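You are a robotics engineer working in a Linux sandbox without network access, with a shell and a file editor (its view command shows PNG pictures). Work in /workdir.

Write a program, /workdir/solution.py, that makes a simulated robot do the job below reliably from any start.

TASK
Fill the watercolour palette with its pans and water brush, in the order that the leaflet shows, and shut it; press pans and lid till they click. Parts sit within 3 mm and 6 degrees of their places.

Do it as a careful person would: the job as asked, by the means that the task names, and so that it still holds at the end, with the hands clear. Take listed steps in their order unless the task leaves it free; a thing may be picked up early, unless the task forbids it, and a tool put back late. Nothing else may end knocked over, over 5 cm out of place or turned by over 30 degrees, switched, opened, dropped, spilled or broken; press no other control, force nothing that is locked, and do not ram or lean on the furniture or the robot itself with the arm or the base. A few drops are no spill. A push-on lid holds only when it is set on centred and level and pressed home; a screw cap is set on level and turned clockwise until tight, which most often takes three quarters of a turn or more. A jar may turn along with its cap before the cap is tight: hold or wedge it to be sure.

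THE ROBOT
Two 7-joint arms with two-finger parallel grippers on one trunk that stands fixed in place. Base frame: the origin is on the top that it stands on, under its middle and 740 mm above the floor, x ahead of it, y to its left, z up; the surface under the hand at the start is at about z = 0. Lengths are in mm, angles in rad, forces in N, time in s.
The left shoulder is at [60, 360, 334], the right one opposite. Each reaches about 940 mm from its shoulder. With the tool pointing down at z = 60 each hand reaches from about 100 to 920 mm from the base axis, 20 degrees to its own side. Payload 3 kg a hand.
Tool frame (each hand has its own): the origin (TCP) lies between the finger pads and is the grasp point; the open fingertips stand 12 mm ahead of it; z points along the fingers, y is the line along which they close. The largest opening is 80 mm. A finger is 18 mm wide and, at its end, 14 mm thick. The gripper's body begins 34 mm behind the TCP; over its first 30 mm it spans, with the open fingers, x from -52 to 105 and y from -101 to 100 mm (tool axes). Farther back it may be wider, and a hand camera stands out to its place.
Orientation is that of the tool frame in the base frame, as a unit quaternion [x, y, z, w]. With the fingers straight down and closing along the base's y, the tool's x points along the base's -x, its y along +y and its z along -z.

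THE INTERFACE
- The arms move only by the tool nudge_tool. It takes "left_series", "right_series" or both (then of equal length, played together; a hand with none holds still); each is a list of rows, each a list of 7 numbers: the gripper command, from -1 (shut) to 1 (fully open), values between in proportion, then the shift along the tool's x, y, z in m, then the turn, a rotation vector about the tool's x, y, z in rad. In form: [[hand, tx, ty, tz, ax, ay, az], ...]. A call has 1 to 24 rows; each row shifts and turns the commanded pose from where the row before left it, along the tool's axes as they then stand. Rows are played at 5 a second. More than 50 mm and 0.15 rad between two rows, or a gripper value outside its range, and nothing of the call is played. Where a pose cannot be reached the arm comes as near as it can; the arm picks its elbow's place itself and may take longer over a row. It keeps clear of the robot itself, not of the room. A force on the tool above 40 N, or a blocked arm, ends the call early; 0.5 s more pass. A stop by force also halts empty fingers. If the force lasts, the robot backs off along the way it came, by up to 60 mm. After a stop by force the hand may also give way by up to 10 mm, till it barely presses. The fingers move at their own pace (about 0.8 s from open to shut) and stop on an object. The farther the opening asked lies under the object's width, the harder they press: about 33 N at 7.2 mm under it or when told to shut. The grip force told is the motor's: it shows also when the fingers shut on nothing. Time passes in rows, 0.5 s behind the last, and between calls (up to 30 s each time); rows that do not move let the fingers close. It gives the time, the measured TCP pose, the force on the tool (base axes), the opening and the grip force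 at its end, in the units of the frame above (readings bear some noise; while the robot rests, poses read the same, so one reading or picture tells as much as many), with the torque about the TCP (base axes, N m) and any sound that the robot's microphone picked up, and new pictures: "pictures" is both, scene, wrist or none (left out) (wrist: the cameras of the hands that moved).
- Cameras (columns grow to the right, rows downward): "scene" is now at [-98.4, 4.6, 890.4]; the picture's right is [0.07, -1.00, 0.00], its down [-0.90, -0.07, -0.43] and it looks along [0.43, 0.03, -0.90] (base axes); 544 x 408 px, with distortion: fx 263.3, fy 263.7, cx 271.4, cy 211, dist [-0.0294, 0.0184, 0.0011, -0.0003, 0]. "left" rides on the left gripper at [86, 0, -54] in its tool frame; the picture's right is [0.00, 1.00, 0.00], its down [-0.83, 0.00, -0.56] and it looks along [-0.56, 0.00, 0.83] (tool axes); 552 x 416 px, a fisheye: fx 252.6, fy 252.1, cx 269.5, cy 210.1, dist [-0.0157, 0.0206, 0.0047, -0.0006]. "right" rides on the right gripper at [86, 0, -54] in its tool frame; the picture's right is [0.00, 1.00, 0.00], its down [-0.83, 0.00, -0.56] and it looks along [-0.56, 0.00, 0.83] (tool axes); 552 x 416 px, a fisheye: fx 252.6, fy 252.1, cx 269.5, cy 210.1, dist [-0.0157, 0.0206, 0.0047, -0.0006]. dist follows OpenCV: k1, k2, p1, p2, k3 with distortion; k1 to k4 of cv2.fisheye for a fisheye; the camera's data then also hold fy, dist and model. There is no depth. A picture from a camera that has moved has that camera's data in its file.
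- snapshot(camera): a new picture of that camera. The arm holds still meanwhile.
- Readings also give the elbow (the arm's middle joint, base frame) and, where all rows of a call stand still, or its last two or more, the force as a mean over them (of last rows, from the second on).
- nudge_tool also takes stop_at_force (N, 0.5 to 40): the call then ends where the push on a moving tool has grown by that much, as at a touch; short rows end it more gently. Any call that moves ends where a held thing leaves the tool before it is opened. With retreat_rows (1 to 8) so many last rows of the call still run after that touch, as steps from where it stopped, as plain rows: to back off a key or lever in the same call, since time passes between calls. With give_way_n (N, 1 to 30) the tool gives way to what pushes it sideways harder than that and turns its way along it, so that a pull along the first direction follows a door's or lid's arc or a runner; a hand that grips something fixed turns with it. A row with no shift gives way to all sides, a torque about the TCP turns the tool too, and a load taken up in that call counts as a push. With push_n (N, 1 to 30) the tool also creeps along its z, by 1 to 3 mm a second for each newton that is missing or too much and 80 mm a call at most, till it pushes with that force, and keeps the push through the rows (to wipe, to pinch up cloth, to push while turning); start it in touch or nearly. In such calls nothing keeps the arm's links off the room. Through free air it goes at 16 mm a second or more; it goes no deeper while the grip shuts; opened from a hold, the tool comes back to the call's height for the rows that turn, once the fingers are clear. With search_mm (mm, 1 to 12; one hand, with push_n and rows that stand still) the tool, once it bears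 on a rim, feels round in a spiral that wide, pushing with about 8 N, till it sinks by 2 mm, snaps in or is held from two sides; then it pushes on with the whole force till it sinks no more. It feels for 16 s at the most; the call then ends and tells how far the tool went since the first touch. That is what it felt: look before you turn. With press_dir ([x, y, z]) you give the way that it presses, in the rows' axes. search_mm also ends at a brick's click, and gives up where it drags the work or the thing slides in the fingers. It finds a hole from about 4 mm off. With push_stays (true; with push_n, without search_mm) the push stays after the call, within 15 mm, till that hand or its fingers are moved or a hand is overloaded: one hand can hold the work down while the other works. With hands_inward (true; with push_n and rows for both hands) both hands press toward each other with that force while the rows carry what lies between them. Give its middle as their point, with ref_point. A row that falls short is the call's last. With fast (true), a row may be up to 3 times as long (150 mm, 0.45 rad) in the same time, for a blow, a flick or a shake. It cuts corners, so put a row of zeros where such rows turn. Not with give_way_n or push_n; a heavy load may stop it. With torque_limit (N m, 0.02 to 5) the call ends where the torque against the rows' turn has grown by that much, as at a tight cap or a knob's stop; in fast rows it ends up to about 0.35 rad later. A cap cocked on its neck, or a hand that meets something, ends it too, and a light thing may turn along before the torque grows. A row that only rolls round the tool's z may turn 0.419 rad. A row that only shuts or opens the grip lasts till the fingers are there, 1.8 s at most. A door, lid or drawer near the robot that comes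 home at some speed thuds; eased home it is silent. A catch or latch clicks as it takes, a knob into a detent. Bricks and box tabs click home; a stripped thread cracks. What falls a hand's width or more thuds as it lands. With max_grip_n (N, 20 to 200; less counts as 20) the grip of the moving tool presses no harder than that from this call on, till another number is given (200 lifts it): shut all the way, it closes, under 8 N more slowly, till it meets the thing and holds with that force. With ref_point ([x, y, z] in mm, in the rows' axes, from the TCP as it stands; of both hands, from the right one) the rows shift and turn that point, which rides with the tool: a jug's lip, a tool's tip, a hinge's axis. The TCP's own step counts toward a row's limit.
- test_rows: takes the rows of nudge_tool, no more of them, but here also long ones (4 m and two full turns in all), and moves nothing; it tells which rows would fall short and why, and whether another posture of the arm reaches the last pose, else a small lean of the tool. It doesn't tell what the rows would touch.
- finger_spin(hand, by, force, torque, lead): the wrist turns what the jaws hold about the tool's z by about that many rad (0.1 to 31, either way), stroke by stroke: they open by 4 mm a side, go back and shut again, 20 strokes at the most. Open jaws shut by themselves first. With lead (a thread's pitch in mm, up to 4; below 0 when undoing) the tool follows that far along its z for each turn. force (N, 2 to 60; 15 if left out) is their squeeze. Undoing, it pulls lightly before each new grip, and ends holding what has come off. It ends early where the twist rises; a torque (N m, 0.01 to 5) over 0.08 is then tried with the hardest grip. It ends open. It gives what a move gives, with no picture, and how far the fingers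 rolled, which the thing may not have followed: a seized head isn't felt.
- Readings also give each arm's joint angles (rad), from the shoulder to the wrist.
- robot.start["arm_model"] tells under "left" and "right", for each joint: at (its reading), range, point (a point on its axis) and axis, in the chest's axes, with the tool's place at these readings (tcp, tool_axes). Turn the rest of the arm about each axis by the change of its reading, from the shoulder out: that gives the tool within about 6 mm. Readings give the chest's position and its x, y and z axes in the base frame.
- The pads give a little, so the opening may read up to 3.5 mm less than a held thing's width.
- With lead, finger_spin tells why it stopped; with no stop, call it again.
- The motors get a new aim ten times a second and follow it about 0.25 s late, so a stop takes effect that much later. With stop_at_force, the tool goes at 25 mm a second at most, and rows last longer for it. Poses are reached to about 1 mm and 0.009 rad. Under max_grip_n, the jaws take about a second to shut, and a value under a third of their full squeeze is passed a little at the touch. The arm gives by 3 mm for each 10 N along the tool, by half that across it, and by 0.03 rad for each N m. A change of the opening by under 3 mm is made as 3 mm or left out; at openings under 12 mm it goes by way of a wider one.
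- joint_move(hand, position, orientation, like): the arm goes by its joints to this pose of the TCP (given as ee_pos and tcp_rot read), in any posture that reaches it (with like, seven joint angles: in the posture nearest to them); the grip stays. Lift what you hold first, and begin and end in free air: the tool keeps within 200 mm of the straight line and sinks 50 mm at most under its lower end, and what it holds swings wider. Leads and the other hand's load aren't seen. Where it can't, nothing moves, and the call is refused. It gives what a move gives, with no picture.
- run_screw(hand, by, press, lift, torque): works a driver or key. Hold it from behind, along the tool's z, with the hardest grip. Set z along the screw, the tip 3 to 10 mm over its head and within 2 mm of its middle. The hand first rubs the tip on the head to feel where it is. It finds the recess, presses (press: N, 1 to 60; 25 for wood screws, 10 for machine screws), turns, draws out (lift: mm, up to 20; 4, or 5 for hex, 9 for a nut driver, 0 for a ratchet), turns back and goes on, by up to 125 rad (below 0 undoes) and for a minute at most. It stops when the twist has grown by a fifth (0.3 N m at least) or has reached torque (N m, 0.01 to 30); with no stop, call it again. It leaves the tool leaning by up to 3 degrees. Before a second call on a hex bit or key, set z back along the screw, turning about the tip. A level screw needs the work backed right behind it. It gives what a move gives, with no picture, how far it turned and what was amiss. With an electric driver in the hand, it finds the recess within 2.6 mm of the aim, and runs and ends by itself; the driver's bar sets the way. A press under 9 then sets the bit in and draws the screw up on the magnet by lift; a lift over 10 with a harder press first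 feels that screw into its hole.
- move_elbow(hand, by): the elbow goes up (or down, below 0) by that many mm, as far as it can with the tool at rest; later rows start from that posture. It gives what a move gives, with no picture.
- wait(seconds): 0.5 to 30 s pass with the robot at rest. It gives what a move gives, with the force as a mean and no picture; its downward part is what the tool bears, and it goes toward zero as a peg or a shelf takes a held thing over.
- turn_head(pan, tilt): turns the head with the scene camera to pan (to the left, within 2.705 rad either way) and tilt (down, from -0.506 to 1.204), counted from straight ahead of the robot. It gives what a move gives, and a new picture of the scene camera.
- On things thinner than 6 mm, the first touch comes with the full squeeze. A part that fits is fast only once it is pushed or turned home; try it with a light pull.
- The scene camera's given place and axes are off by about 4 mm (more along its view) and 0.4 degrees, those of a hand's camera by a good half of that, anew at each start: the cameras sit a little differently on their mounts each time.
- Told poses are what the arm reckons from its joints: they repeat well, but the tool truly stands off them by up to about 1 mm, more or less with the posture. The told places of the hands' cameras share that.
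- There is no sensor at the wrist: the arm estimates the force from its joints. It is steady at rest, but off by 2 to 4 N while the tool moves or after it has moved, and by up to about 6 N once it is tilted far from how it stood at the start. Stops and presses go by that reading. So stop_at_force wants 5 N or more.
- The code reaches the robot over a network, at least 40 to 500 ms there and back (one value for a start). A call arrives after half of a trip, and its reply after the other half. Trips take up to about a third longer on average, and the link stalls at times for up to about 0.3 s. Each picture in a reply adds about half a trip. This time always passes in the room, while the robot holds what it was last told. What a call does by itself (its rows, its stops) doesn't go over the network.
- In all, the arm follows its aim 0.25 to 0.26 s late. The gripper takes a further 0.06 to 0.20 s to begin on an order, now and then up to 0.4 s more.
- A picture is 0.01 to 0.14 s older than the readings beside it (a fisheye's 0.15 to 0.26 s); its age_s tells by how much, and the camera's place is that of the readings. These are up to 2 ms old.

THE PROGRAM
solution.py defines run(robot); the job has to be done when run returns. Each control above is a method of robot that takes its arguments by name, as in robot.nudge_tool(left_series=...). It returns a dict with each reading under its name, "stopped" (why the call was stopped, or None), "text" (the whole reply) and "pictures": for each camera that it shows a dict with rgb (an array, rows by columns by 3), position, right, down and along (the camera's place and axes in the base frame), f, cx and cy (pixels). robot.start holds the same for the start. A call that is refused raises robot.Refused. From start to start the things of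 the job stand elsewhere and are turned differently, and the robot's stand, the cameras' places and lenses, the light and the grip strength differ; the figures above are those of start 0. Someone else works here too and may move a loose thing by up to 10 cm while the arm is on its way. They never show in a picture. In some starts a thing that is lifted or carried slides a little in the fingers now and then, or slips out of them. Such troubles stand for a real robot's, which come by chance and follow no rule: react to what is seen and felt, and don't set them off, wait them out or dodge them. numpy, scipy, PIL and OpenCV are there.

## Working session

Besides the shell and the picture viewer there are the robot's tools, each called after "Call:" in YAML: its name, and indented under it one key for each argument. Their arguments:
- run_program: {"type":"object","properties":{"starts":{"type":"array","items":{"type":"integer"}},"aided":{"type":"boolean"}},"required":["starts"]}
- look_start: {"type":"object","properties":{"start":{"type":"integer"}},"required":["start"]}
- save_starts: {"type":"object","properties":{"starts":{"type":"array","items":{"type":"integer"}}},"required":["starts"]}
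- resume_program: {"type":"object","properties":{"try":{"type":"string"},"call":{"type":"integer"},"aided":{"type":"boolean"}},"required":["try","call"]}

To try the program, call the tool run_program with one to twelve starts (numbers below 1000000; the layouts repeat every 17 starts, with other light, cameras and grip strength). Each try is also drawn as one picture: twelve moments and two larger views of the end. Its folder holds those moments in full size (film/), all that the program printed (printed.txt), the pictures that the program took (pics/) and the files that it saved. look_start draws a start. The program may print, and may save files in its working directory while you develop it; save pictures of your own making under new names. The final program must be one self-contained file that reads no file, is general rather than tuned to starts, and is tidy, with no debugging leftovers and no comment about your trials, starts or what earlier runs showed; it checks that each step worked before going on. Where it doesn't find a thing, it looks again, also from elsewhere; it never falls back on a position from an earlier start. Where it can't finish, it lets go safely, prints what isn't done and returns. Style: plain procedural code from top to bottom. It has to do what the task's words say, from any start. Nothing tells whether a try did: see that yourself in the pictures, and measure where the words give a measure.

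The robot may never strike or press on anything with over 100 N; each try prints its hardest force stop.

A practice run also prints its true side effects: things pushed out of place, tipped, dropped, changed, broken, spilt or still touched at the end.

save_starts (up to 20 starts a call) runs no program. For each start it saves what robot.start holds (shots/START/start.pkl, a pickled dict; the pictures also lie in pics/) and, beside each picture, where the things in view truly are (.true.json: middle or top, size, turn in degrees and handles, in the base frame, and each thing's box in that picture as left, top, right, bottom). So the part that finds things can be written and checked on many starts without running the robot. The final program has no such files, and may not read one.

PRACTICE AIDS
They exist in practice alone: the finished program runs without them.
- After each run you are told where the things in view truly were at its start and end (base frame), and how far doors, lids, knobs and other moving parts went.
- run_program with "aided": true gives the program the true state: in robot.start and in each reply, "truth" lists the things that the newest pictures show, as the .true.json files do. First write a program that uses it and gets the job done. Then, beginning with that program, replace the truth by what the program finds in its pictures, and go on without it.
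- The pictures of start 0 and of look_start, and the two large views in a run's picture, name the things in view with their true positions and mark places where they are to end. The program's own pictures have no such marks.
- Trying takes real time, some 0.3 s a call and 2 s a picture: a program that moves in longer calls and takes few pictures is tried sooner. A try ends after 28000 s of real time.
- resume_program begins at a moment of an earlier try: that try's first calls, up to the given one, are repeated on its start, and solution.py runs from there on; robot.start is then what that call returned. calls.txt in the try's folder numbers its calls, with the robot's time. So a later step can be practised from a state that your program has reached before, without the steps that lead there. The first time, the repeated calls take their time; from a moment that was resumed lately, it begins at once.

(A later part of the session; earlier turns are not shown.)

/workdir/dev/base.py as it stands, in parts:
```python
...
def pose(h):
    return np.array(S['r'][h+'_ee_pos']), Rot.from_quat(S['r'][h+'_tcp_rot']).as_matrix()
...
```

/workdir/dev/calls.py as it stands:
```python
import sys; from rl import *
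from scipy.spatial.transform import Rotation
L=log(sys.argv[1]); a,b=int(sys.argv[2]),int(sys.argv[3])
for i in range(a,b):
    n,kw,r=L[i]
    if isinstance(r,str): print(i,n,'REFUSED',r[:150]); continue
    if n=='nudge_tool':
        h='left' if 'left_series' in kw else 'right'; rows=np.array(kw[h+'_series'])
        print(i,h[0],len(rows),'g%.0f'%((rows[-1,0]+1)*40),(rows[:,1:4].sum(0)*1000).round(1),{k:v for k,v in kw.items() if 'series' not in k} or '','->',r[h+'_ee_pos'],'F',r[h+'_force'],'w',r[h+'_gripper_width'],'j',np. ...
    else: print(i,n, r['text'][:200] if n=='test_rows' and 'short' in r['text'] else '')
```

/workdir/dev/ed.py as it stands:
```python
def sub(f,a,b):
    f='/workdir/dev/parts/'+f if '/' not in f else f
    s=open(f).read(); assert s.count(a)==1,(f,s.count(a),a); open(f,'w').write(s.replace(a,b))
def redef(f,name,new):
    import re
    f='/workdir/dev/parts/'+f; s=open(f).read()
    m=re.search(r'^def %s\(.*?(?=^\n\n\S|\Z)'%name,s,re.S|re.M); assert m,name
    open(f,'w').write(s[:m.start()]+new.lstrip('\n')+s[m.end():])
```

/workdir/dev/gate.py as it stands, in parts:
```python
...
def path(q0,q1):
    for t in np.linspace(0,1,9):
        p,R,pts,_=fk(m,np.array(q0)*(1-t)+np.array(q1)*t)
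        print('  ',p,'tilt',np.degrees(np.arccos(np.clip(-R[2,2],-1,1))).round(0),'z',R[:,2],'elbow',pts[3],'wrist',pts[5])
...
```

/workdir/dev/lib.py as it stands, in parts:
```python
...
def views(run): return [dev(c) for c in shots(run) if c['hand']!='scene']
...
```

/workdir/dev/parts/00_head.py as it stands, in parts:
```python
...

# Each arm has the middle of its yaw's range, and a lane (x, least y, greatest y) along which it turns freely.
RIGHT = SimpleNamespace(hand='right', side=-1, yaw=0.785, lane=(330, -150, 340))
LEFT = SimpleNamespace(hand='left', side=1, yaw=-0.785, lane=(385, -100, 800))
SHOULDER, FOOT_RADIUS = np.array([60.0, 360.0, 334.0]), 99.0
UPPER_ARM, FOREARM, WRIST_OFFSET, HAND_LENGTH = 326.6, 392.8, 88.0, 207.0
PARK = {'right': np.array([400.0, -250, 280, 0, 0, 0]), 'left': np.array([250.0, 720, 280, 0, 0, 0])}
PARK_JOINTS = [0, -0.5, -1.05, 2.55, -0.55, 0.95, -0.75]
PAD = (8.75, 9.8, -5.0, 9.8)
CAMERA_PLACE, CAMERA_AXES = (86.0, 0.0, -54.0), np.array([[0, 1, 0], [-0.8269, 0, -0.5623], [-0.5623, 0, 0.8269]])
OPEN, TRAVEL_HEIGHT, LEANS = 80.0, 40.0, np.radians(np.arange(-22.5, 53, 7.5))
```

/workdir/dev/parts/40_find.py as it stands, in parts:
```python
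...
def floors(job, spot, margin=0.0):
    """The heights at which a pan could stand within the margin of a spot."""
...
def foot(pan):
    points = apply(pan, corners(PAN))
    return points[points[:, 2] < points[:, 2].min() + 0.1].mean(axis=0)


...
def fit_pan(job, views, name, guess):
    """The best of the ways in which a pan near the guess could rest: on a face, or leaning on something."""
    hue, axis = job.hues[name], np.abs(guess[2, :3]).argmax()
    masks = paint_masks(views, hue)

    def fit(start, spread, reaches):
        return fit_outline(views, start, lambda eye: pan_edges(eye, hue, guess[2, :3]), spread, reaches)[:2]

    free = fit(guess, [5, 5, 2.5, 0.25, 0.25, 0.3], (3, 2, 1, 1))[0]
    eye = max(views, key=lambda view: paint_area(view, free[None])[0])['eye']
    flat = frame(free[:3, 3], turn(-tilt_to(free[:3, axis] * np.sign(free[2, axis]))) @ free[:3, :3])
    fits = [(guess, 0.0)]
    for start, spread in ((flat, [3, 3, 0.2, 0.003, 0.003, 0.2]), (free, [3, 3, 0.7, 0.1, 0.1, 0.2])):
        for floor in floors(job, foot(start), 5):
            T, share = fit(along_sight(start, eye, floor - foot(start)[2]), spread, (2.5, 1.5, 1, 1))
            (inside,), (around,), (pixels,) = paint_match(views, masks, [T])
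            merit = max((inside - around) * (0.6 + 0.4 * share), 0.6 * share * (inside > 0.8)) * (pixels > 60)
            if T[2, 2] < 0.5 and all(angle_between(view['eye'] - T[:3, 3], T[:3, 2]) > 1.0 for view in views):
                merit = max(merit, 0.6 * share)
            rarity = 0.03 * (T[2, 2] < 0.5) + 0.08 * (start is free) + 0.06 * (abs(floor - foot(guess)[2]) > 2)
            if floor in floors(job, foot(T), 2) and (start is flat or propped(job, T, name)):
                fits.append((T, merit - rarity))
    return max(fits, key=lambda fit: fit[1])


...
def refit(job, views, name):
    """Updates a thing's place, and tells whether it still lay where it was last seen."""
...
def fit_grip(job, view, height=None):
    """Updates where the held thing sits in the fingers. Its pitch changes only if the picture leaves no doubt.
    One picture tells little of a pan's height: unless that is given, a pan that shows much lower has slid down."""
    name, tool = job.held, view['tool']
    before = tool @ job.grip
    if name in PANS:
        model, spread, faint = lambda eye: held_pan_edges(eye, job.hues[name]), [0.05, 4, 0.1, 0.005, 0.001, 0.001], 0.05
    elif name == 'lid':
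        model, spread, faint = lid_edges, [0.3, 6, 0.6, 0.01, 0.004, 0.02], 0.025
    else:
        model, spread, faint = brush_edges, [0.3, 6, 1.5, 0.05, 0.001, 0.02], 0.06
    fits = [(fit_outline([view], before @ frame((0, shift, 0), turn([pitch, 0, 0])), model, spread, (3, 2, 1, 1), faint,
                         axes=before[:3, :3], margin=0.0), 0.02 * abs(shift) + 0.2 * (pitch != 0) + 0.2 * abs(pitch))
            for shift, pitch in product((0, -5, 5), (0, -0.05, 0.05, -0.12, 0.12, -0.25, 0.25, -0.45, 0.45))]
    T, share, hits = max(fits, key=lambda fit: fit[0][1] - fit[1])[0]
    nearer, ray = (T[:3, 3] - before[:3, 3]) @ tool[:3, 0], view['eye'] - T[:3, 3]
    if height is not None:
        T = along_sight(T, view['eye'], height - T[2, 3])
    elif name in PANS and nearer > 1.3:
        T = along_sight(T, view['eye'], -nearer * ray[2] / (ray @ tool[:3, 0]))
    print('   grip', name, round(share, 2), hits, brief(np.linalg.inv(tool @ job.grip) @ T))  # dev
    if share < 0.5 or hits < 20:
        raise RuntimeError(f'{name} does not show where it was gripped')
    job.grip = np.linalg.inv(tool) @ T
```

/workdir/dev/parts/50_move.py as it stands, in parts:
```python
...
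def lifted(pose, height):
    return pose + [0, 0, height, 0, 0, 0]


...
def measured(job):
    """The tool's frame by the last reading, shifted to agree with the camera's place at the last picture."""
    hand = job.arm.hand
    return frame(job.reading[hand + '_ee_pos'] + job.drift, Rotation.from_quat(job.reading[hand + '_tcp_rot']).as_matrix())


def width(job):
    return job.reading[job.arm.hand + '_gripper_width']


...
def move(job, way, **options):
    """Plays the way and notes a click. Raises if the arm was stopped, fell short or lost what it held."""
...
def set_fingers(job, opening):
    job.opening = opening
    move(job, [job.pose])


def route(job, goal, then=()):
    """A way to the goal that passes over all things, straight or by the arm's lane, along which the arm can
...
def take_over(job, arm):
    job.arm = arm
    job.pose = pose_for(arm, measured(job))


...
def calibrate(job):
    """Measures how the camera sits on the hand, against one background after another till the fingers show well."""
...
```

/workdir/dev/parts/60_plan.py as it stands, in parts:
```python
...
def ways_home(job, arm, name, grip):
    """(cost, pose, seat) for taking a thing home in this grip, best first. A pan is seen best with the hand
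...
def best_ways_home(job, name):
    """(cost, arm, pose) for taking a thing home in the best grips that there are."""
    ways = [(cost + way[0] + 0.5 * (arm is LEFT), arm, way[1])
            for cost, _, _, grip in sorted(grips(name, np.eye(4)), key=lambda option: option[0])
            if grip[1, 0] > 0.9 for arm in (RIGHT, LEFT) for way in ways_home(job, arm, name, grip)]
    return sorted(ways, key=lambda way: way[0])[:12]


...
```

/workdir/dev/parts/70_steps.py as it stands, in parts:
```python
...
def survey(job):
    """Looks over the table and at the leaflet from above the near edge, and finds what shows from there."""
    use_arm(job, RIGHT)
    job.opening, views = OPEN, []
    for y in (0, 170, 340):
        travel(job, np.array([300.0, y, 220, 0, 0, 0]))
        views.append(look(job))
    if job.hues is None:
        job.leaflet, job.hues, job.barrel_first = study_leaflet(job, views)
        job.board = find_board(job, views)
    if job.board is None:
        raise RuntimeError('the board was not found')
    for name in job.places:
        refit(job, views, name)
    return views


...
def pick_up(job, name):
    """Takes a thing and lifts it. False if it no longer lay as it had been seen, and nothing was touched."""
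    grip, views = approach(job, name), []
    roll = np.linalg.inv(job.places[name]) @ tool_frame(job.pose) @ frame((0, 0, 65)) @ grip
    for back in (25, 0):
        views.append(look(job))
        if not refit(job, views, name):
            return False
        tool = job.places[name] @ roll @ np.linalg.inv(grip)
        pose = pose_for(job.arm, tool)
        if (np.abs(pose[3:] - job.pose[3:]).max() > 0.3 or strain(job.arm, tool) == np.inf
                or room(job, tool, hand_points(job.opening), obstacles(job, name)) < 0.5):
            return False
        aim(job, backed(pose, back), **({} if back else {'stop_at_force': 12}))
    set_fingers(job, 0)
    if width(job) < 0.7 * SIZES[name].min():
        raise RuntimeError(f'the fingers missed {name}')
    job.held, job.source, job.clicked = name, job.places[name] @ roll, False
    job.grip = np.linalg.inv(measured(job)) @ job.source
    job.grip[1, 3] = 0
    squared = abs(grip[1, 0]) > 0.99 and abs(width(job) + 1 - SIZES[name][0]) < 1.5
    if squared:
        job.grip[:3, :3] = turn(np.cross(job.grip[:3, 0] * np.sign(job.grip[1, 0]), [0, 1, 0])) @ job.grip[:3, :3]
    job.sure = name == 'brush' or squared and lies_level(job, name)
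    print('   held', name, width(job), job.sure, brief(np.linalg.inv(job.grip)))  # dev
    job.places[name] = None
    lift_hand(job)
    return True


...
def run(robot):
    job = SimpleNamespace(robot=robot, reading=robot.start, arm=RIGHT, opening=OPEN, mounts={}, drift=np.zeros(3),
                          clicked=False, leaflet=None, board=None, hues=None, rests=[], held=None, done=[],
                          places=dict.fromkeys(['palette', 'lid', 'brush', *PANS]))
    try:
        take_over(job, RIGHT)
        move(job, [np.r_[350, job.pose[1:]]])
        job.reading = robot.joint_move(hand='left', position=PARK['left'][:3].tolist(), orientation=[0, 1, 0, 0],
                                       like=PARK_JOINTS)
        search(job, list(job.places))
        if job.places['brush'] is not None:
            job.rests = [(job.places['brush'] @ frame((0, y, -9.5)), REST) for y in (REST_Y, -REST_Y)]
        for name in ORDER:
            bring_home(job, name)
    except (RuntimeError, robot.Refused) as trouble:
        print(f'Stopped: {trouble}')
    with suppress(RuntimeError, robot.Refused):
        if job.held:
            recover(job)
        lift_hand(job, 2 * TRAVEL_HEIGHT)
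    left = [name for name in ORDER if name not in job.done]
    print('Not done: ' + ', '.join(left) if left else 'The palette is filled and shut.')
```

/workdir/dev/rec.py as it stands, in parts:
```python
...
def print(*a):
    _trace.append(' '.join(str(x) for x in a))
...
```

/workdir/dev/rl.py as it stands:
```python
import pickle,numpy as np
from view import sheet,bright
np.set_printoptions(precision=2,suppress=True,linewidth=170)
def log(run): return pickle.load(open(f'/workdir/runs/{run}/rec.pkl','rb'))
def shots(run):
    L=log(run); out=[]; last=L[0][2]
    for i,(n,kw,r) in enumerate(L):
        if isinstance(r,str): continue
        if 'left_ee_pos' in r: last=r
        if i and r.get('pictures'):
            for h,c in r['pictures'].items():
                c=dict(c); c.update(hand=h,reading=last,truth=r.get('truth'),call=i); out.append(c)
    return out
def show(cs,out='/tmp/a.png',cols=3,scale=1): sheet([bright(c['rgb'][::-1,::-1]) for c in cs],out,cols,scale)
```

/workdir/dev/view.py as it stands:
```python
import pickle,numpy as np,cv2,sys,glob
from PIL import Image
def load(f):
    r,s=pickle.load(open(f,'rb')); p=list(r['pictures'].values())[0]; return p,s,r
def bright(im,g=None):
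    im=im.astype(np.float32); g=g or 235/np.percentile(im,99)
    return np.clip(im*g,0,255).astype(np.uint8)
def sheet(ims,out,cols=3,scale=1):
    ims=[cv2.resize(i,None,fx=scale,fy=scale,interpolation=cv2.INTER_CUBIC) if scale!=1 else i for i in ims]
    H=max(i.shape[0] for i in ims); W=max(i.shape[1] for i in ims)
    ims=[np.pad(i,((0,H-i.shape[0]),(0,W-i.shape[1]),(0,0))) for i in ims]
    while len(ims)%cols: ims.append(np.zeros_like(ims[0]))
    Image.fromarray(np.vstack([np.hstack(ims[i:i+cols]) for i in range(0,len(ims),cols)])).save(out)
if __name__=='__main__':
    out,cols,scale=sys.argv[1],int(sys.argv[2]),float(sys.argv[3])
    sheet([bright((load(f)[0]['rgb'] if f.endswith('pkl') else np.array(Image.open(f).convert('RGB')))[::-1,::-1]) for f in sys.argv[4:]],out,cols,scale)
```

```bash
cd /workdir/dev; cat ed.py; cat > e1.py <<'E'
from ed import *
sub('00_head.py','''# Each arm has the middle of its yaw's range, and a lane (x, least y, greatest y) along which it turns freely.
RIGHT = SimpleNamespace(hand='right', side=-1, yaw=0.785, lane=(330, -150, 340))
LEFT = SimpleNamespace(hand='left', side=1, yaw=-0.785, lane=(385, -100, 800))''','''# Each arm has the middle of its yaw's range, a lane (x, least y, greatest y) along which it turns freely,
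# and a place and posture in which it is out of the other's way.
RIGHT = SimpleNamespace(hand='right', side=-1, yaw=0.785, lane=(330, -150, 340), park=[400, -300, 290],
                        posture=[0.1, -0.5, 0.1, 2.7, 0.1, 0.95, 0.1])
LEFT = SimpleNamespace(hand='left', side=1, yaw=-0.785, lane=(385, -100, 800), park=[250, 720, 290],
                       posture=[0, -0.5, -1.05, 2.55, -0.55, 0.95, -0.75])''')
sub('00_head.py','''PARK = {'right': np.array([400.0, -250, 280, 0, 0, 0]), 'left': np.array([250.0, 720, 280, 0, 0, 0])}
PARK_JOINTS = [0, -0.5, -1.05, 2.55, -0.55, 0.95, -0.75]
''','')
redef('50_move.py','use_arm','''def park(job):
    """Takes the empty hand up and aside, and straightens out the arm's posture there."""
    arm, job.opening = job.arm, OPEN
    with suppress(RuntimeError):
        move(job, route(job, np.r_[arm.park, 0, 0, 0]) or [lifted(job.pose, arm.park[2] - job.pose[2])])
    with suppress(job.robot.Refused):
        if measured(job)[2, 3] > arm.park[2] - 50:
            job.reading = job.robot.joint_move(hand=arm.hand, position=arm.park, orientation=[0, 1, 0, 0],
                                               like=arm.posture)


def use_arm(job, arm, afresh=False):
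    """Brings this arm in with its elbow well up, after parking the one that has worked so far."""
    if job.arm is not arm or afresh:
        park(job)
        take_over(job, arm)
    if job.reading[arm.hand + '_elbow'][2] < 420:
        job.reading = job.robot.move_elbow(hand=arm.hand, by=150)
    if arm.hand not in job.mounts:
        calibrate(job)
''')
sub('50_move.py','''    job.arm = arm
    job.pose''','''    job.arm, job.views = arm, []
    job.pose''')
sub('70_steps.py','''    use_arm(job, RIGHT)
    job.opening, views''','''    use_arm(job, RIGHT, afresh=True)
    job.opening, views''')
sub('70_steps.py','''        job.reading = robot.joint_move(hand='left', position=PARK['left'][:3].tolist(), orientation=[0, 1, 0, 0],
                                       like=PARK_JOINTS)
''','''        take_over(job, LEFT)
''')
sub('70_steps.py','''        if not refit(job, views, name):
            return False
        tool = job.places''','''        unmoved = refit(job, views, name)
        job.views = job.views[-3:] * unmoved + views[-1:]
        if not unmoved or len(job.views) > len(views) and not refit(job, job.views, name):
            return False
        tool = job.places''')
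sub('70_steps.py','''    set_fingers(job, 0)
    if width(job) < 0.7''','''    job.views = []
    set_fingers(job, 0)
    if width(job) < 0.7''')
sub('40_find.py','floors(job, foot(start), 5)','floors(job, foot(start), 9)')
sub('40_find.py','floors(job, foot(T), 2)','floors(job, foot(T), 6)')
sub('40_find.py','''if share < 0.5 or hits < 20''','''if share < (0.33 if name == 'lid' else 0.5) or hits < 20''')
E
python3 e1.py; ./build.sh; ./tr.sh 016_start0 'DONE pan 7' 40
```

```text
def sub(f,a,b):
    f='/workdir/dev/parts/'+f if '/' not in f else f
    s=open(f).read(); assert s.count(a)==1,(f,s.count(a),a); open(f,'w').write(s.replace(a,b))
def redef(f,name,new):
    import re
    f='/workdir/dev/parts/'+f; s=open(f).read()
    m=re.search(r'^def %s\(.*?(?=^\n\n\S|\Z)'%name,s,re.S|re.M); assert m,name
    open(f,'w').write(s[:m.start()]+new.lstrip('\n')+s[m.end():])
1451 ../solution.py
DONE pan 7 273.0
plan brush right -0.11 [434.69 140.57 32.56 0.01 -0. 1.58] 30 [243.98 142.56 36.56 -0. 0. 1.58] [pic 51 call 266] refit brush 0.94 (436.2 140.1 24.6 | 0.7 0 yaw 0.3)
[pic 52 call 268] refit brush 0.91 (436.2 140.0 24.9 | 0.7 0 yaw 0.3)
held brush 10.7 True (-0.0 0.5 8.6 | 179.5 0 yaw 90.0)
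[pic 53 call 272] grip brush 0.82 79 (0.1 0.2 -0.4 | -0.9 0 yaw 0)
[pic 54 call 275] grip brush 0.73 70 (0.0 0 -0.1 | -0.2 0 yaw 0.1)
refit palette 0.61 (260.9 142.4 11.7 | 0 0.3 yaw 0.4)
[pic 55 call 277] grip brush 0.78 75 (-0.0 0 -0.1 | -0.3 0 yaw 0)
refit palette 0.56 (261.0 142.2 11.8 | -0.1 0.2 yaw 0.3)
[pic 56 call 279] grip brush 0.91 87 (-0.0 0 0.1 | 0.3 0 yaw 0)
refit palette 0.71 (261.2 142.4 11.7 | -0.1 0.2 yaw 0.2)
[pic 57 call 286]
mount left [-0.89636313 3.71903852 2.34209021] 0 0
[pic 58 call 290] refit palette 0.73 (260.0 142.5 12.3 | 0 0.2 yaw -0.1)
refit brush 0.98 (243.2 143.4 19.9 | 0 0.2 yaw -0.1)
sits brush (0.1 0.8 0.5 | 0 0.1 yaw 0)
DONE brush 310.7
plan lid right 0.42 [358.33 139.73 26.29 -0. -0. 1.57] 80 [260.08 142.53 31.31 -0. 0. 1.57] [pic 59 call 297] refit palette 0.83 (261.5 142.3 10.8 | -0.1 0 yaw 0.2)
[pic 60 call 300] refit lid 0.93 (359.8 139.7 15.0 | -0.2 -0.1 yaw 0.2)
[pic 61 call 302] refit lid 0.88 (359.9 139.9 15.0 | -0.3 -0.1 yaw 0.2)
held lid 59.3 True (0.0 0.1 10.7 | -180.0 0 yaw 90.0)
[pic 62 call 306] grip lid 0.81 122 (0.2 0.4 0.2 | -0.2 0 yaw 0.4)
[pic 63 call 309] grip lid 0.89 134 (-0.0 0 -0.1 | 0 0 yaw 0)
[pic 64 call 311] grip lid 0.87 132 (0.0 0 0 | -0.1 0 yaw -0.1)
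sink (0, 0, 0) [-0.086 -0.105 3.545 0.003 0.001 -0.001] [-1.4, 0.4, 0.7] press [261.2, 141.0, 31.8] [-0.7, 0.0, 0.4] False
press [261.3, 141.3, 31.1] [-0.7, 0.1, 1.5] False
press [261.5, 141.4, 30.6] [-0.1, -0.4, 3.9] False
press [261.4, 141.4, 30.4] [-0.4, -1.6, 5.8] False
press [261.6, 141.8, 30.3] [-0.6, -2.4, 7.9] False
press [261.6, 141.4, 29.3] [-1.7, -3.5, 11.2] True
[pic 65 call 328] refit lid 0.89 (261.2 142.4 18.3 | -0.3 0 yaw 0.2)
sits lid (-0.2 0.1 -0.4 | -0.1 0 yaw 0)
DONE lid 348.3
The palette is filled and shut.
```

```bash
cd /workdir/dev; python3 - <<'E'
from ed import *
sub('60_plan.py',"if grip[1, 0] > 0.9 for arm in (RIGHT, LEFT) for way in ways_home(job, arm, name, grip)]","if grip[1, 0] > 0.9 or name == 'brush' for arm in (RIGHT, LEFT) for way in ways_home(job, arm, name, grip)]")
E
./build.sh; cat brief.py rec.py build.sh
```

```text
1451 ../solution.py


def brief(T):
    if T is None: return None
    tilt = tilt_to(T[:3, 2])
    return '(%.1f %.1f %.1f | %.1f %.1f yaw %.1f)' % (*T[:3, 3], *np.degrees(tilt[:2]), np.degrees(heading(turn(-tilt) @ T[:3, :3])))
np.set_printoptions(suppress=True, linewidth=200)


# ---- development wrapper: records every call
import pickle as _pickle, builtins as _b
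_trace = []
def print(*a):
    _trace.append(' '.join(str(x) for x in a))
class _Rec:
    def __init__(self, robot):
        self._r = robot; self.start = robot.start; self.Refused = robot.Refused; self.log = [('start', {}, dict(robot.start))]
    def __getattr__(self, name):
        f = getattr(self._r, name)
        def call(**kw):
            try: r = f(**kw)
            except self._r.Refused as e:
                self.log.append((name, kw, str(e))); raise
            self.log.append((name, kw, dict(r)))
            if name == 'snapshot': _trace.append('      [pic %d call %d]' % (sum(l[0] == name for l in self.log) - 1, len(self.log) - 1))
            return r
        return call
_run = run
def run(robot):
    rec = _Rec(robot)
    try: _run(rec)
    finally:
        _pickle.dump(rec.log, open('rec.pkl', 'wb'))
        open('trace.txt', 'w').write('\n'.join(_trace).replace(']\n   ', '] ') + '\n')
        _b.print('\n'.join([l for l in _trace if 'looking again' in l or l.startswith('Stopped')][-4:] + _trace[-1:]))
#!/bin/bash
cd /workdir/dev
if [ "$1" = final ]; then cat parts/*.py | grep -v '# dev$' > ../solution.py; else cat parts/*.py brief.py rec.py > ../solution.py; fi
python -m py_compile ../solution.py; wc -l ../solution.py
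```

Call:
run_program:
  starts: [5,10,11,14]
  aided: true

```text
start 5: the program crashed; ended at 45 s after 32 calls; force stops 0; side effects: none; picture: runs/017_start5/film.png
truly, at the start (base frame, mm): water brush middle [436.0, 390.0, 24.0], turned -180.0 degrees; watercolour pan middle [206.0, 193.0, 10.0], turned 67.0 degrees; watercolour pan middle [203.0, 552.0, 9.0], turned 22.0 degrees; watercolour pan middle [287.0, 213.0, 12.0], turned 153.0 degrees; watercolour pan middle [449.0, 511.0, 12.0], turned 148.0 degrees; watercolour pan middle [439.0, 212.0, 12.0], turned 83.0 degrees; watercolour pan middle [462.0, 572.0, 12.0], turned -15.0 degrees; watercolour pan middle [415.0, 562.0, 12.0], turned -131.0 degrees; palette lid middle [360.0, 390.0, 16.0], turned -90.0 degrees; small board middle [340.0, 390.0, 12.0], turned -90.0 degrees; watercolour palette middle [260.0, 390.0, 11.0], turned -90.0 degrees; pocket palette leaflet middle [600.0, 311.0, 133.0], turned -93.0 degrees; yellow t-shirt middle [310.0, -48.0, 18.0], its own corners (two of the hem, then the upper outer ends) [[355.0, 16.0, 1.0], [324.0, 77.0, 2.0], [250.0, 6.0, 44.0], [391.0, 22.0, 16.0]], the middle of its top edge [319.0, -133.0, 34.0], 29% lying open
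truly, at the end (base frame, mm): water brush middle [436.0, 390.0, 24.0], turned -180.0 degrees; watercolour pan middle [206.0, 193.0, 10.0], turned 67.0 degrees; watercolour pan middle [203.0, 552.0, 9.0], turned 22.0 degrees; watercolour pan middle [287.0, 213.0, 12.0], turned 153.0 degrees; watercolour pan middle [449.0, 511.0, 12.0], turned 148.0 degrees; watercolour pan middle [439.0, 212.0, 12.0], turned 83.0 degrees; watercolour pan middle [462.0, 572.0, 12.0], turned -15.0 degrees; watercolour pan middle [415.0, 562.0, 12.0], turned -131.0 degrees; palette lid middle [360.0, 390.0, 16.0], turned -90.0 degrees; watercolour palette middle [260.0, 390.0, 11.0], turned -90.0 degrees; yellow t-shirt middle [310.0, -48.0, 18.0], its own corners (two of the hem, then the upper outer ends) [[355.0, 16.0, 1.0], [324.0, 77.0, 2.0], [250.0, 6.0, 44.0], [391.0, 22.0, 16.0]], the middle of its top edge [319.0, -133.0, 34.0], 29% lying open; small board middle [340.0, 390.0, 12.0], turned -90.0 degrees; pocket palette leaflet middle [600.0, 311.0, 133.0], turned -93.0 degrees
   refit pan 1 0.83 False (205.7 193.8 10.5 | 2.6 -16.2 yaw 156.6)
Traceback (most recent call last):
  File "solution.py", line 1447, in run
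    try: _run(rec)
         ~~~~^^^^^
  File "solution.py", line 1408, in run
    bring_home(job, name)
    ~~~~~~~~~~^^^^^^^^^^^
  File "solution.py", line 1384, in bring_home
    if pick_up(job, thing) and (thing != name or not take_home(job)):
       ~~~~~~~^^^^^^^^^^^^
  File "solution.py", line 1192, in pick_up
    job.views = job.views[-3:] * unmoved + views[-1:]
                ~~~~~~~~~~~~~~~^~~~~~~~~
TypeError: can't multiply sequence by non-int of type 'numpy.bool'

start 10: the program crashed; ended at 73 s after 45 calls; force stops 0; side effects: none; picture: runs/017_start10/film.png
truly, at the start (base frame, mm): water brush middle [436.0, 390.0, 24.0], turned -180.0 degrees; watercolour pan middle [439.0, 190.0, 12.0], turned 55.0 degrees; watercolour pan middle [472.0, 400.0, 10.0], turned 4.0 degrees; watercolour pan middle [455.0, 275.0, 12.0], turned -80.0 degrees; watercolour pan middle [476.0, 513.0, 9.0], turned 101.0 degrees; watercolour pan middle [203.0, 523.0, 9.0], turned -162.0 degrees; watercolour pan middle [223.0, 576.0, 12.0], turned -29.0 degrees; watercolour pan middle [442.0, 589.0, 12.0], turned 29.0 degrees; palette lid middle [360.0, 390.0, 16.0], turned -90.0 degrees; small board middle [340.0, 390.0, 12.0], turned -90.0 degrees; watercolour palette middle [260.0, 390.0, 11.0], turned -90.0 degrees; pocket palette leaflet middle [614.0, 348.0, 133.0], turned -88.0 degrees; yellow t-shirt middle [310.0, -48.0, 18.0], its own corners (two of the hem, then the upper outer ends) [[355.0, 16.0, 1.0], [324.0, 77.0, 2.0], [250.0, 6.0, 44.0], [391.0, 22.0, 16.0]], the middle of its top edge [319.0, -133.0, 34.0], 29% lying open
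truly, at the end (base frame, mm): water brush middle [436.0, 390.0, 24.0], turned -180.0 degrees; watercolour pan middle [439.0, 190.0, 12.0], turned 55.0 degrees; watercolour pan middle [472.0, 400.0, 10.0], turned 4.0 degrees; watercolour pan middle [455.0, 275.0, 12.0], turned -80.0 degrees; watercolour pan middle [476.0, 513.0, 9.0], turned 101.0 degrees; watercolour pan middle [203.0, 523.0, 9.0], turned -162.0 degrees; watercolour pan middle [442.0, 589.0, 12.0], turned 29.0 degrees; palette lid middle [360.0, 390.0, 16.0], turned -90.0 degrees; yellow t-shirt middle [310.0, -48.0, 18.0], its own corners (two of the hem, then the upper outer ends) [[355.0, 16.0, 1.0], [324.0, 77.0, 2.0], [250.0, 6.0, 44.0], [391.0, 22.0, 16.0]], the middle of its top edge [319.0, -133.0, 34.0], 29% lying open; small board middle [340.0, 390.0, 12.0], turned -90.0 degrees; pocket palette leaflet middle [614.0, 348.0, 133.0], turned -88.0 degrees; folded teal t-shirt middle [350.0, -383.0, 31.0], turned -89.0 degrees; watercolour palette middle [260.0, 390.0, 11.0], turned -90.0 degrees; folded teal t-shirt middle [358.0, -378.0, 10.0], turned -91.0 degrees
   refit pan 1 1.0 False (438.3 190.5 12.2 | 0.0 -0.0 yaw 145.5)
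Traceback (most recent call last):
  File "solution.py", line 1447, in run
    try: _run(rec)
         ~~~~^^^^^
  File "solution.py", line 1408, in run
    bring_home(job, name)
    ~~~~~~~~~~^^^^^^^^^^^
  File "solution.py", line 1384, in bring_home
    if pick_up(job, thing) and (thing != name or not take_home(job)):
       ~~~~~~~^^^^^^^^^^^^
  File "solution.py", line 1192, in pick_up
    job.views = job.views[-3:] * unmoved + views[-1:]
                ~~~~~~~~~~~~~~~^~~~~~~~~
TypeError: can't multiply sequence by non-int of type 'numpy.bool'

start 11: the program crashed; ended at 69 s after 43 calls; force stops 0; side effects: none; picture: runs/017_start11/film.png
truly, at the start (base frame, mm): water brush middle [436.0, 390.0, 24.0], turned -180.0 degrees; watercolour pan middle [219.0, 176.0, 12.0], turned -105.0 degrees; watercolour pan middle [475.0, 415.0, 10.0], turned -161.0 degrees; watercolour pan middle [441.0, 198.0, 12.0], turned -82.0 degrees; watercolour pan middle [363.0, 578.0, 12.0], turned 36.0 degrees; watercolour pan middle [390.0, 268.0, 12.0], turned -101.0 degrees; watercolour pan middle [220.0, 597.0, 12.0], turned 52.0 degrees; watercolour pan middle [307.0, 590.0, 12.0], turned -46.0 degrees; palette lid middle [360.0, 390.0, 16.0], turned -90.0 degrees; pocket palette leaflet middle [619.0, 364.0, 133.0], turned -92.0 degrees; small board middle [340.0, 390.0, 12.0], turned -90.0 degrees; watercolour palette middle [260.0, 390.0, 11.0], turned -90.0 degrees; yellow t-shirt middle [310.0, -48.0, 18.0], its own corners (two of the hem, then the upper outer ends) [[355.0, 16.0, 1.0], [324.0, 76.0, 2.0], [250.0, 6.0, 44.0], [391.0, 22.0, 16.0]], the middle of its top edge [318.0, -133.0, 34.0], 29% lying open
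truly, at the end (base frame, mm): water brush middle [436.0, 390.0, 24.0], turned -180.0 degrees; watercolour pan middle [219.0, 176.0, 12.0], turned -105.0 degrees; watercolour pan middle [475.0, 415.0, 10.0], turned -161.0 degrees; watercolour pan middle [441.0, 198.0, 12.0], turned -82.0 degrees; watercolour pan middle [363.0, 578.0, 12.0], turned 36.0 degrees; watercolour pan middle [390.0, 268.0, 12.0], turned -101.0 degrees; watercolour pan middle [220.0, 597.0, 12.0], turned 52.0 degrees; watercolour pan middle [307.0, 590.0, 12.0], turned -46.0 degrees; palette lid middle [360.0, 390.0, 16.0], turned -90.0 degrees; yellow t-shirt middle [310.0, -48.0, 18.0], its own corners (two of the hem, then the upper outer ends) [[355.0, 16.0, 1.0], [324.0, 76.0, 2.0], [250.0, 6.0, 44.0], [391.0, 22.0, 16.0]], the middle of its top edge [318.0, -133.0, 34.0], 29% lying open; watercolour palette middle [260.0, 390.0, 11.0], turned -90.0 degrees; folded teal t-shirt middle [350.0, -383.0, 31.0], turned -89.0 degrees; folded teal t-shirt middle [358.0, -378.0, 10.0], turned -91.0 degrees; small board middle [340.0, 390.0, 12.0], turned -90.0 degrees
   refit pan 1 1.0 False (220.0 175.7 12.1 | 0.0 -0.0 yaw 164.4)
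Traceback (most recent call last):
  File "solution.py", line 1447, in run
    try: _run(rec)
         ~~~~^^^^^
  File "solution.py", line 1408, in run
    bring_home(job, name)
    ~~~~~~~~~~^^^^^^^^^^^
  File "solution.py", line 1384, in bring_home
    if pick_up(job, thing) and (thing != name or not take_home(job)):
       ~~~~~~~^^^^^^^^^^^^
  File "solution.py", line 1192, in pick_up
    job.views = job.views[-3:] * unmoved + views[-1:]
                ~~~~~~~~~~~~~~~^~~~~~~~~
TypeError: can't multiply sequence by non-int of type 'numpy.bool'

start 14: the program crashed; ended at 35 s after 28 calls; force stops 0; side effects: pressed on wallx- with the arm or base; picture: runs/017_start14/film.png
truly, at the start (base frame, mm): water brush middle [436.0, 390.0, 24.0], turned -180.0 degrees; watercolour pan middle [400.0, 219.0, 12.0], turned 107.0 degrees; watercolour pan middle [325.0, 528.0, 12.0], turned -175.0 degrees; watercolour pan middle [397.0, 553.0, 12.0], turned -61.0 degrees; watercolour pan middle [227.0, 592.0, 12.0], turned 21.0 degrees; watercolour pan middle [310.0, 172.0, 12.0], turned 25.0 degrees; watercolour pan middle [253.0, 257.0, 12.0], turned -42.0 degrees; watercolour pan middle [477.0, 376.0, 9.0], turned -61.0 degrees; palette lid middle [360.0, 390.0, 16.0], turned -90.0 degrees; small board middle [340.0, 390.0, 12.0], turned -90.0 degrees; watercolour palette middle [260.0, 390.0, 11.0], turned -90.0 degrees; pocket palette leaflet middle [621.0, 417.0, 133.0], turned -88.0 degrees; yellow t-shirt middle [310.0, -48.0, 18.0], its own corners (two of the hem, then the upper outer ends) [[355.0, 16.0, 1.0], [324.0, 77.0, 2.0], [250.0, 6.0, 44.0], [391.0, 22.0, 16.0]], the middle of its top edge [319.0, -133.0, 34.0], 29%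 lying open
truly, at the end (base frame, mm): water brush middle [436.0, 390.0, 24.0], turned -180.0 degrees; watercolour pan middle [400.0, 219.0, 12.0], turned 107.0 degrees; watercolour pan middle [325.0, 528.0, 12.0], turned -175.0 degrees; watercolour pan middle [397.0, 553.0, 12.0], turned -61.0 degrees; watercolour pan middle [227.0, 592.0, 12.0], turned 21.0 degrees; watercolour pan middle [310.0, 172.0, 12.0], turned 25.0 degrees; watercolour pan middle [253.0, 257.0, 12.0], turned -42.0 degrees; watercolour pan middle [477.0, 376.0, 9.0], turned -61.0 degrees; palette lid middle [360.0, 390.0, 16.0], turned -90.0 degrees; small board middle [340.0, 390.0, 12.0], turned -90.0 degrees; yellow t-shirt middle [310.0, -48.0, 18.0], its own corners (two of the hem, then the upper outer ends) [[355.0, 16.0, 1.0], [324.0, 77.0, 2.0], [250.0, 6.0, 44.0], [391.0, 22.0, 16.0]], the middle of its top edge [319.0, -133.0, 34.0], 29% lying open; watercolour palette middle [260.0, 390.0, 11.0], turned -90.0 degrees; folded teal t-shirt middle [350.0, -383.0, 31.0], turned -89.0 degrees; pocket palette leaflet middle [621.0, 417.0, 133.0], turned -88.0 degrees; folded teal t-shirt middle [358.0, -378.0, 10.0], turned -91.0 degrees
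   refit pan 1 1.0 False (399.4 219.8 12.2 | 0.0 0.0 yaw 17.0)
Traceback (most recent call last):
  File "solution.py", line 1447, in run
    try: _run(rec)
         ~~~~^^^^^
  File "solution.py", line 1408, in run
    bring_home(job, name)
    ~~~~~~~~~~^^^^^^^^^^^
  File "solution.py", line 1384, in bring_home
    if pick_up(job, thing) and (thing != name or not take_home(job)):
       ~~~~~~~^^^^^^^^^^^^
  File "solution.py", line 1192, in pick_up
    job.views = job.views[-3:] * unmoved + views[-1:]
                ~~~~~~~~~~~~~~~^~~~~~~~~
TypeError: can't multiply sequence by non-int of type 'numpy.bool'
```

```bash
cd /workdir/dev; cat > t14.py <<'E'
from rl import *
import sys
for run in sys.argv[1:]:
    print(run)
    L=log(run)
    for i,(n,kw,r) in enumerate(L[:9]):
        if isinstance(r,str): print(i,n,r[:100]); continue
        if 'left_elbow' in r: print(i,n,list(kw)[:1],r['t'],'L',r['left_ee_pos'],r['left_elbow'],np.round(r['left_joint angles'],2).tolist(),r['left_force'],'R',r['right_elbow'],r.get('stopped'))
E
python3 t14.py 017_start14 017_start11 | cut -c1-260; python3 - <<'E'
from rl import *
import glob,os
for d in sorted(glob.glob('/workdir/runs/01[3-7]_*')):
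    L=log(os.path.basename(d))
    E={h:np.array([r[h+'_elbow'] for n,kw,r in L if not isinstance(r,str) and 'left_elbow' in r]) for h in ('left','right')}
    print(os.path.basename(d),{h:e[e[:,0].argmin()] for h,e in E.items()})
E
```

```text
017_start14
0 start [] 0.0 L [342.6, 467.4, 281.0] [-119.0, 420.1, 600.9] [0.12, -0.83, -0.49, 2.86, -0.4, 1.08, -0.03] [0.0, 0.0, 0.0] R [208.9, -235.1, 597.0] None
1 nudge_tool ['right_series'] 1.6 L [342.6, 467.4, 280.9] [-119.0, 420.1, 600.9] [0.11, -0.83, -0.49, 2.86, -0.4, 1.08, -0.03] [-0.1, -0.1, 0.2] R [109.0, -288.0, 649.0] None
3 nudge_tool ['left_series'] 3.8 L [250.0, 719.6, 290.7] [-106.1, 422.0, 609.1] [-0.04, -0.68, -0.98, 2.54, -0.62, 1.11, -0.59] [-0.6, -0.9, -1.0] R [109.9, -288.1, 649.1] None
4 joint_move ['hand'] 4.7 L [249.9, 719.7, 290.6] [-93.0, 412.0, 618.1] [-0.1, -0.63, -0.94, 2.55, -0.57, 1.08, -0.63] [-0.5, 0.0, -0.4] R [109.9, -288.1, 649.1] None
5 nudge_tool ['right_series'] 5.5 L [250.0, 719.8, 290.0] [-93.0, 412.0, 618.1] [-0.1, -0.63, -0.94, 2.55, -0.57, 1.08, -0.63] [-0.7, 0.2, -0.4] R [109.9, -288.1, 649.1] None
8 nudge_tool ['right_series'] 7.3 L [250.0, 719.7, 290.0] [-93.0, 412.0, 618.1] [-0.1, -0.63, -0.94, 2.55, -0.57, 1.08, -0.63] [-0.6, 0.2, -0.3] R [67.1, -329.9, 658.8] None
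017_start11
0 start [] 0.0 L [386.4, 520.2, 348.0] [-35.9, 311.8, 643.1] [-0.46, -0.59, 0.0, 2.6, 0.0, 1.13, -0.46] [0.0, 0.0, 0.0] R [228.1, -223.9, 579.0] None
1 nudge_tool ['right_series'] 1.8 L [386.4, 520.2, 347.9] [-35.9, 311.8, 643.1] [-0.46, -0.59, 0.0, 2.6, 0.0, 1.14, -0.46] [0.0, 0.0, -0.1] R [108.9, -287.0, 648.9] None
3 nudge_tool ['left_series'] 4.4 L [249.8, 720.1, 290.3] [-4.1, 351.2, 654.0] [-0.67, -0.41, -0.41, 2.58, -0.19, 0.95, -0.93] [-0.9, -0.6, -0.3] R [108.9, -285.9, 647.9] None
4 joint_move ['hand'] 6.2 L [250.3, 720.0, 289.8] [-90.0, 410.0, 619.9] [-0.11, -0.62, -0.93, 2.55, -0.56, 1.07, -0.64] [-1.1, -0.5, 0.1] R [108.9, -285.9, 647.9] None
5 nudge_tool ['right_series'] 7.2 L [250.3, 719.9, 289.9] [-90.0, 410.0, 619.9] [-0.11, -0.62, -0.93, 2.55, -0.56, 1.07, -0.64] [-1.2, -0.5, 0.1] R [108.9, -285.9, 647.9] None
8 nudge_tool ['right_series'] 9.5 L [249.7, 720.5, 289.9] [-90.0, 410.0, 619.9] [-0.11, -0.62, -0.93, 2.55, -0.56, 1.07, -0.65] [-1.0, -0.8, 0.0] R [66.1, -331.0, 659.1] None
013_start0 {'left': array([-82.1, 407. , 625. ]), 'right': array([  64.9, -330. ,  658.8])}
013_start3 {'left': array([-137.,  454.,  577.]), 'right': array([ -22.1, -398.9,  648.1])}
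014_start1 {'left': array([-158.,  394.,  575.]), 'right': array([  -4.1, -448.1,  642.1])}
014_start2 {'left': array([-81.3, 407. , 624.9]), 'right': array([ -84.1, -177.7,  563.8])}
014_start4 {'left': array([-135.9,  455.9,  577.2]), 'right': array([  64.1, -329. ,  658.9])}
014_start5 {'left': array([-146. ,  458.1,  567.9]), 'right': array([ -59.1, -238. ,  613. ])}
014_start6 {'left': array([-192.1,  537.9,  441.9]), 'right': array([ -45.1, -312. ,  640. ])}
014_start7 {'left': array([-140.9,  456. ,  572.9]), 'right': array([ -15.1, -415.1,  647. ])}Traceback (most recent call last):
  File "<stdin>", line 4, in <module>
  File "/workdir/dev/rl.py", line 4, in log
    def log(run): return pickle.load(open(f'/workdir/runs/{run}/rec.pkl','rb'))
                                     ~~~~^^^^^^^^^^^^^^^^^^^^^^^^^^^^^^^^^^^^^
FileNotFoundError: [Errno 2] No such file or directory: '/workdir/runs/015_start5/rec.pkl'
```

View /workdir/runs/017_start14/film.png

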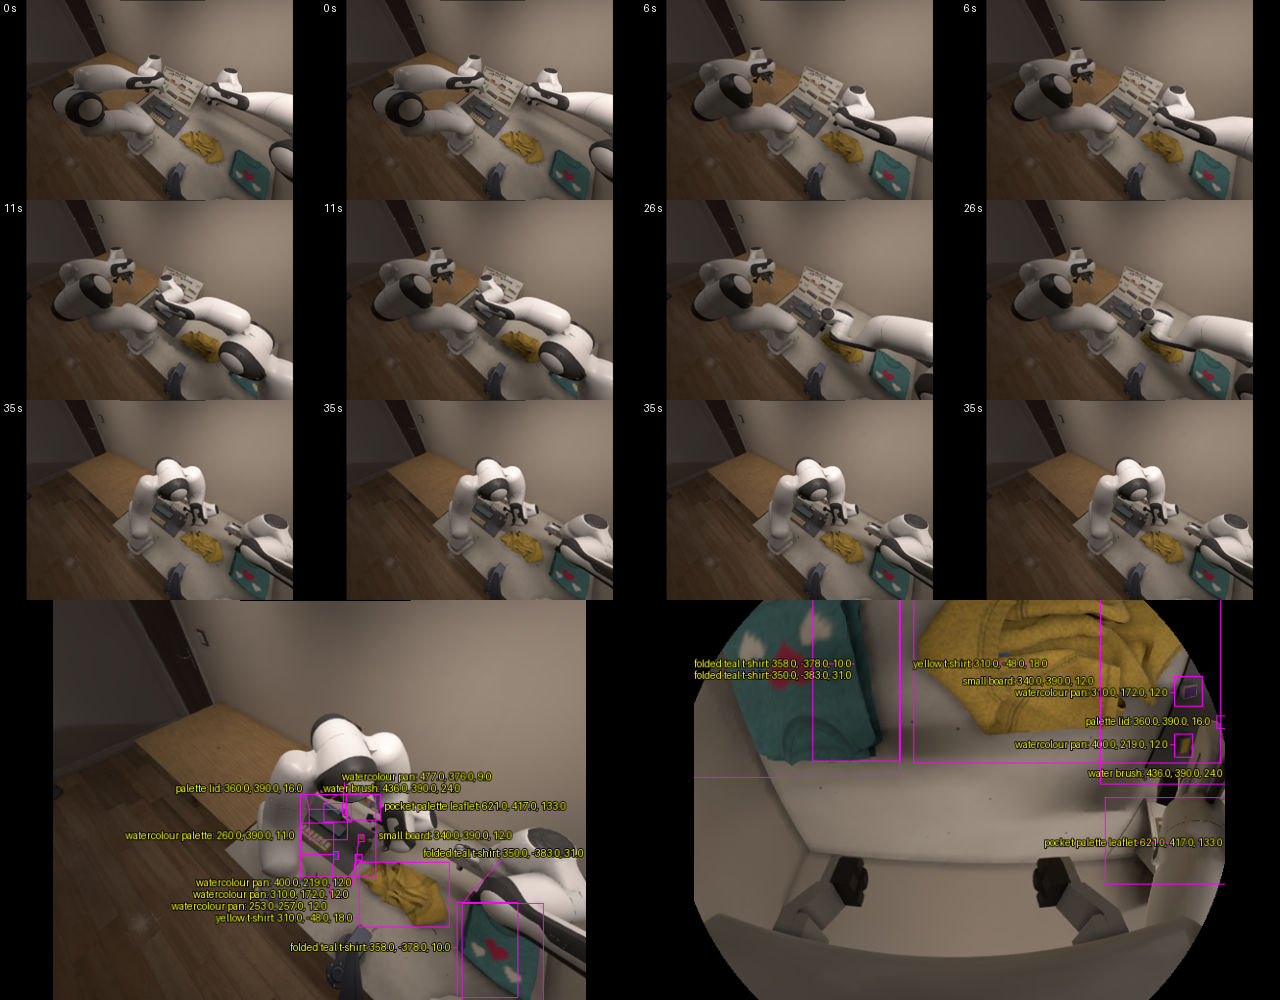

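```bash
cd /workdir/dev; cat kin.py; cat ../runs/017_start14/calls.txt | cut -c1-150 | head -40; python3 calls.py 017_start14 1 29 j | cut -c1-200; cat ../runs/017_start14/trace.txt | grep -v refit
```

```text
import numpy as np
from scipy.spatial.transform import Rotation as Rot
def rod(a,t):
    K=np.array([[0,-a[2],a[1]],[a[2],0,-a[0]],[-a[1],a[0],0]])
    return np.eye(3)+np.sin(t)*K+(1-np.cos(t))*K@K
def fk(m,q):
    R=np.eye(3); t=np.array([0,0,334.]); pts=[]; axs=[]
    for i in range(7):
        a=np.array(m['axis'][i]); a=a/np.linalg.norm(a); p=np.array(m['point'][i])
        pts.append(R@p+t); axs.append(R@a)
        Ri=rod(a,q[i]-m['at'][i]); t=t+R@(p-Ri@p); R=R@Ri
    return R@np.array(m['tcp'])+t,R@np.array(m['tool_axes']).T,np.array(pts),np.array(axs)
def ik(m,p,R,q,it=80):
    q=np.array(q,float); lo,hi=np.array(m['range']).T
    for _ in range(it):
        c,C,pts,axs=fk(m,q)
        e=np.r_[(p-c)/300,Rot.from_matrix(R@C.T).as_rotvec()]
        if np.linalg.norm(e)<1e-4: break
        J=np.vstack([np.cross(axs,c-pts).T/300,axs.T])
        free=np.ones(7)
        for k in range(2):
            Jf=J*free; dq=Jf.T@np.linalg.solve(Jf@Jf.T+1e-3*np.eye(6),e)
            free=free*~(((q>=hi-1e-6)&(dq>0))|((q<=lo+1e-6)&(dq<0)))
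        dq*=min(1,0.3/np.abs(dq).max()); q=np.clip(q+dq,lo,hi)
    return q,np.linalg.norm(e)
1 1.6 s nudge_tool
2 1.7 s test_rows
3 3.8 s nudge_tool
4 4.7 s joint_move
5 5.5 s nudge_tool
6 5.6 s snapshot
7 5.7 s test_rows
8 7.3 s nudge_tool
9 7.4 s snapshot
10 7.5 s test_rows
11 9.3 s nudge_tool
12 9.3 s snapshot
13 9.5 s test_rows
14 11.2 s nudge_tool
15 11.3 s snapshot
16 11.4 s test_rows
17 13.4 s nudge_tool
18 13.5 s snapshot
19 25.7 s test_rows
20 28.4 s nudge_tool
21 29.4 s joint_move
22 30.2 s nudge_tool
23 30.3 s snapshot
24 30.4 s test_rows
25 30.5 s test_rows
26 30.6 s test_rows
27 34.8 s nudge_tool
28 34.9 s snapshot
1 r 5 g80 [195.2   0.    0. ]  -> [349.6, 74.1, 257.5] F [-0.6, -0.3, 0.8] w 80.0 j [0.79, 0.01, 0.19, 2.26, -0.01, 0.87, 0.99]  
2 test_rows 
3 l 8 g80 [ 92.3 252.7  -9.4]  -> [250.0, 719.6, 290.7] F [-0.6, -0.9, -1.0] w 80.0 j [-0.04, -0.68, -0.98, 2.54, -0.62, 1.11, -0.59]  
4 joint_move 
5 r 1 g80 [0. 0. 0.]  -> [350.4, 74.2, 257.5] F [-0.7, -0.4, 1.2] w 80.0 j [0.79, 0.02, 0.19, 2.26, -0.0, 0.87, 0.98]  
6 snapshot 
7 test_rows 
8 r 5 g80 [ 50.4 -74.2  37.5]  -> [299.6, 1.0, 219.8] F [-0.8, -0.4, 1.6] w 80.0 j [0.79, -0.17, 0.2, 2.58, 0.05, 0.73, 0.95]  
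9 snapshot 
10 test_rows 
11 r 6 g80 [  0. 170.   0.]  -> [299.9, 171.0, 220.1] F [-1.3, -2.0, 0.8] w 80.0 j [0.87, 0.24, 0.29, 2.07, -0.09, 0.84, 1.21]  
12 snapshot 
13 test_rows 
14 r 6 g80 [  0. 170.   0.]  -> [299.8, 340.2, 220.0] F [-1.1, -2.7, 0.5] w 80.0 j [1.05, 0.74, 0.27, 1.29, -0.2, 1.14, 1.34]  
15 snapshot 
16 test_rows 
17 r 7 g80 [ -40.6 -210.    48.6]  -> [349.2, 130.7, 179.5] F [-1.1, -1.0, 1.0] w 80.0 j [1.1, 0.23, -0.0, 2.25, -0.86, 0.59, 1.8]  
18 snapshot 
19 test_rows 
20 r 12 g80 [ -77.2 -430.   -91.3]  -> [383.4, -171.1, 250.4] F [-0.8, -1.6, 1.6] w 80.0 j [0.91, -0.5, -0.38, 2.79, -0.4, 0.74, 0.83] stopped in row 10 (right hand): the arm was blocked (forearm on s
21 joint_move 
22 l 1 g80 [ 0. -0. -0.]  -> [250.4, 719.5, 290.8] F [-1.2, -0.3, -0.6] w 80.0 j [-0.1, -0.63, -0.93, 2.55, -0.57, 1.08, -0.63]  
23 snapshot 
24 test_rows 
25 test_rows 
26 test_rows 
27 l 16 g45 [-427.  -351.6   35. ]  -> [410.9, 179.0, 76.6] F [-1.0, -2.1, 0.7] w 45.0 j [0.65, 0.34, -0.02, 2.36, -0.44, 1.03, -0.31]  
28 snapshot 
      [pic 0 call 6]
mount right [-0.33630769  1.68495963 -5.90076121] 0 0
      [pic 1 call 9]    [pic 2 call 12]    [pic 3 call 15]    [pic 4 call 18]
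leaflet 4 (533.0 200.0 0.0 | 1.9 -65.0 yaw 1.7) [  50.   24.    1.  -27.  -92. -145.  120.] True
      [pic 5 call 23]
mount left [ 2.27126334  3.02854926 -6.10028755] 0 0
```

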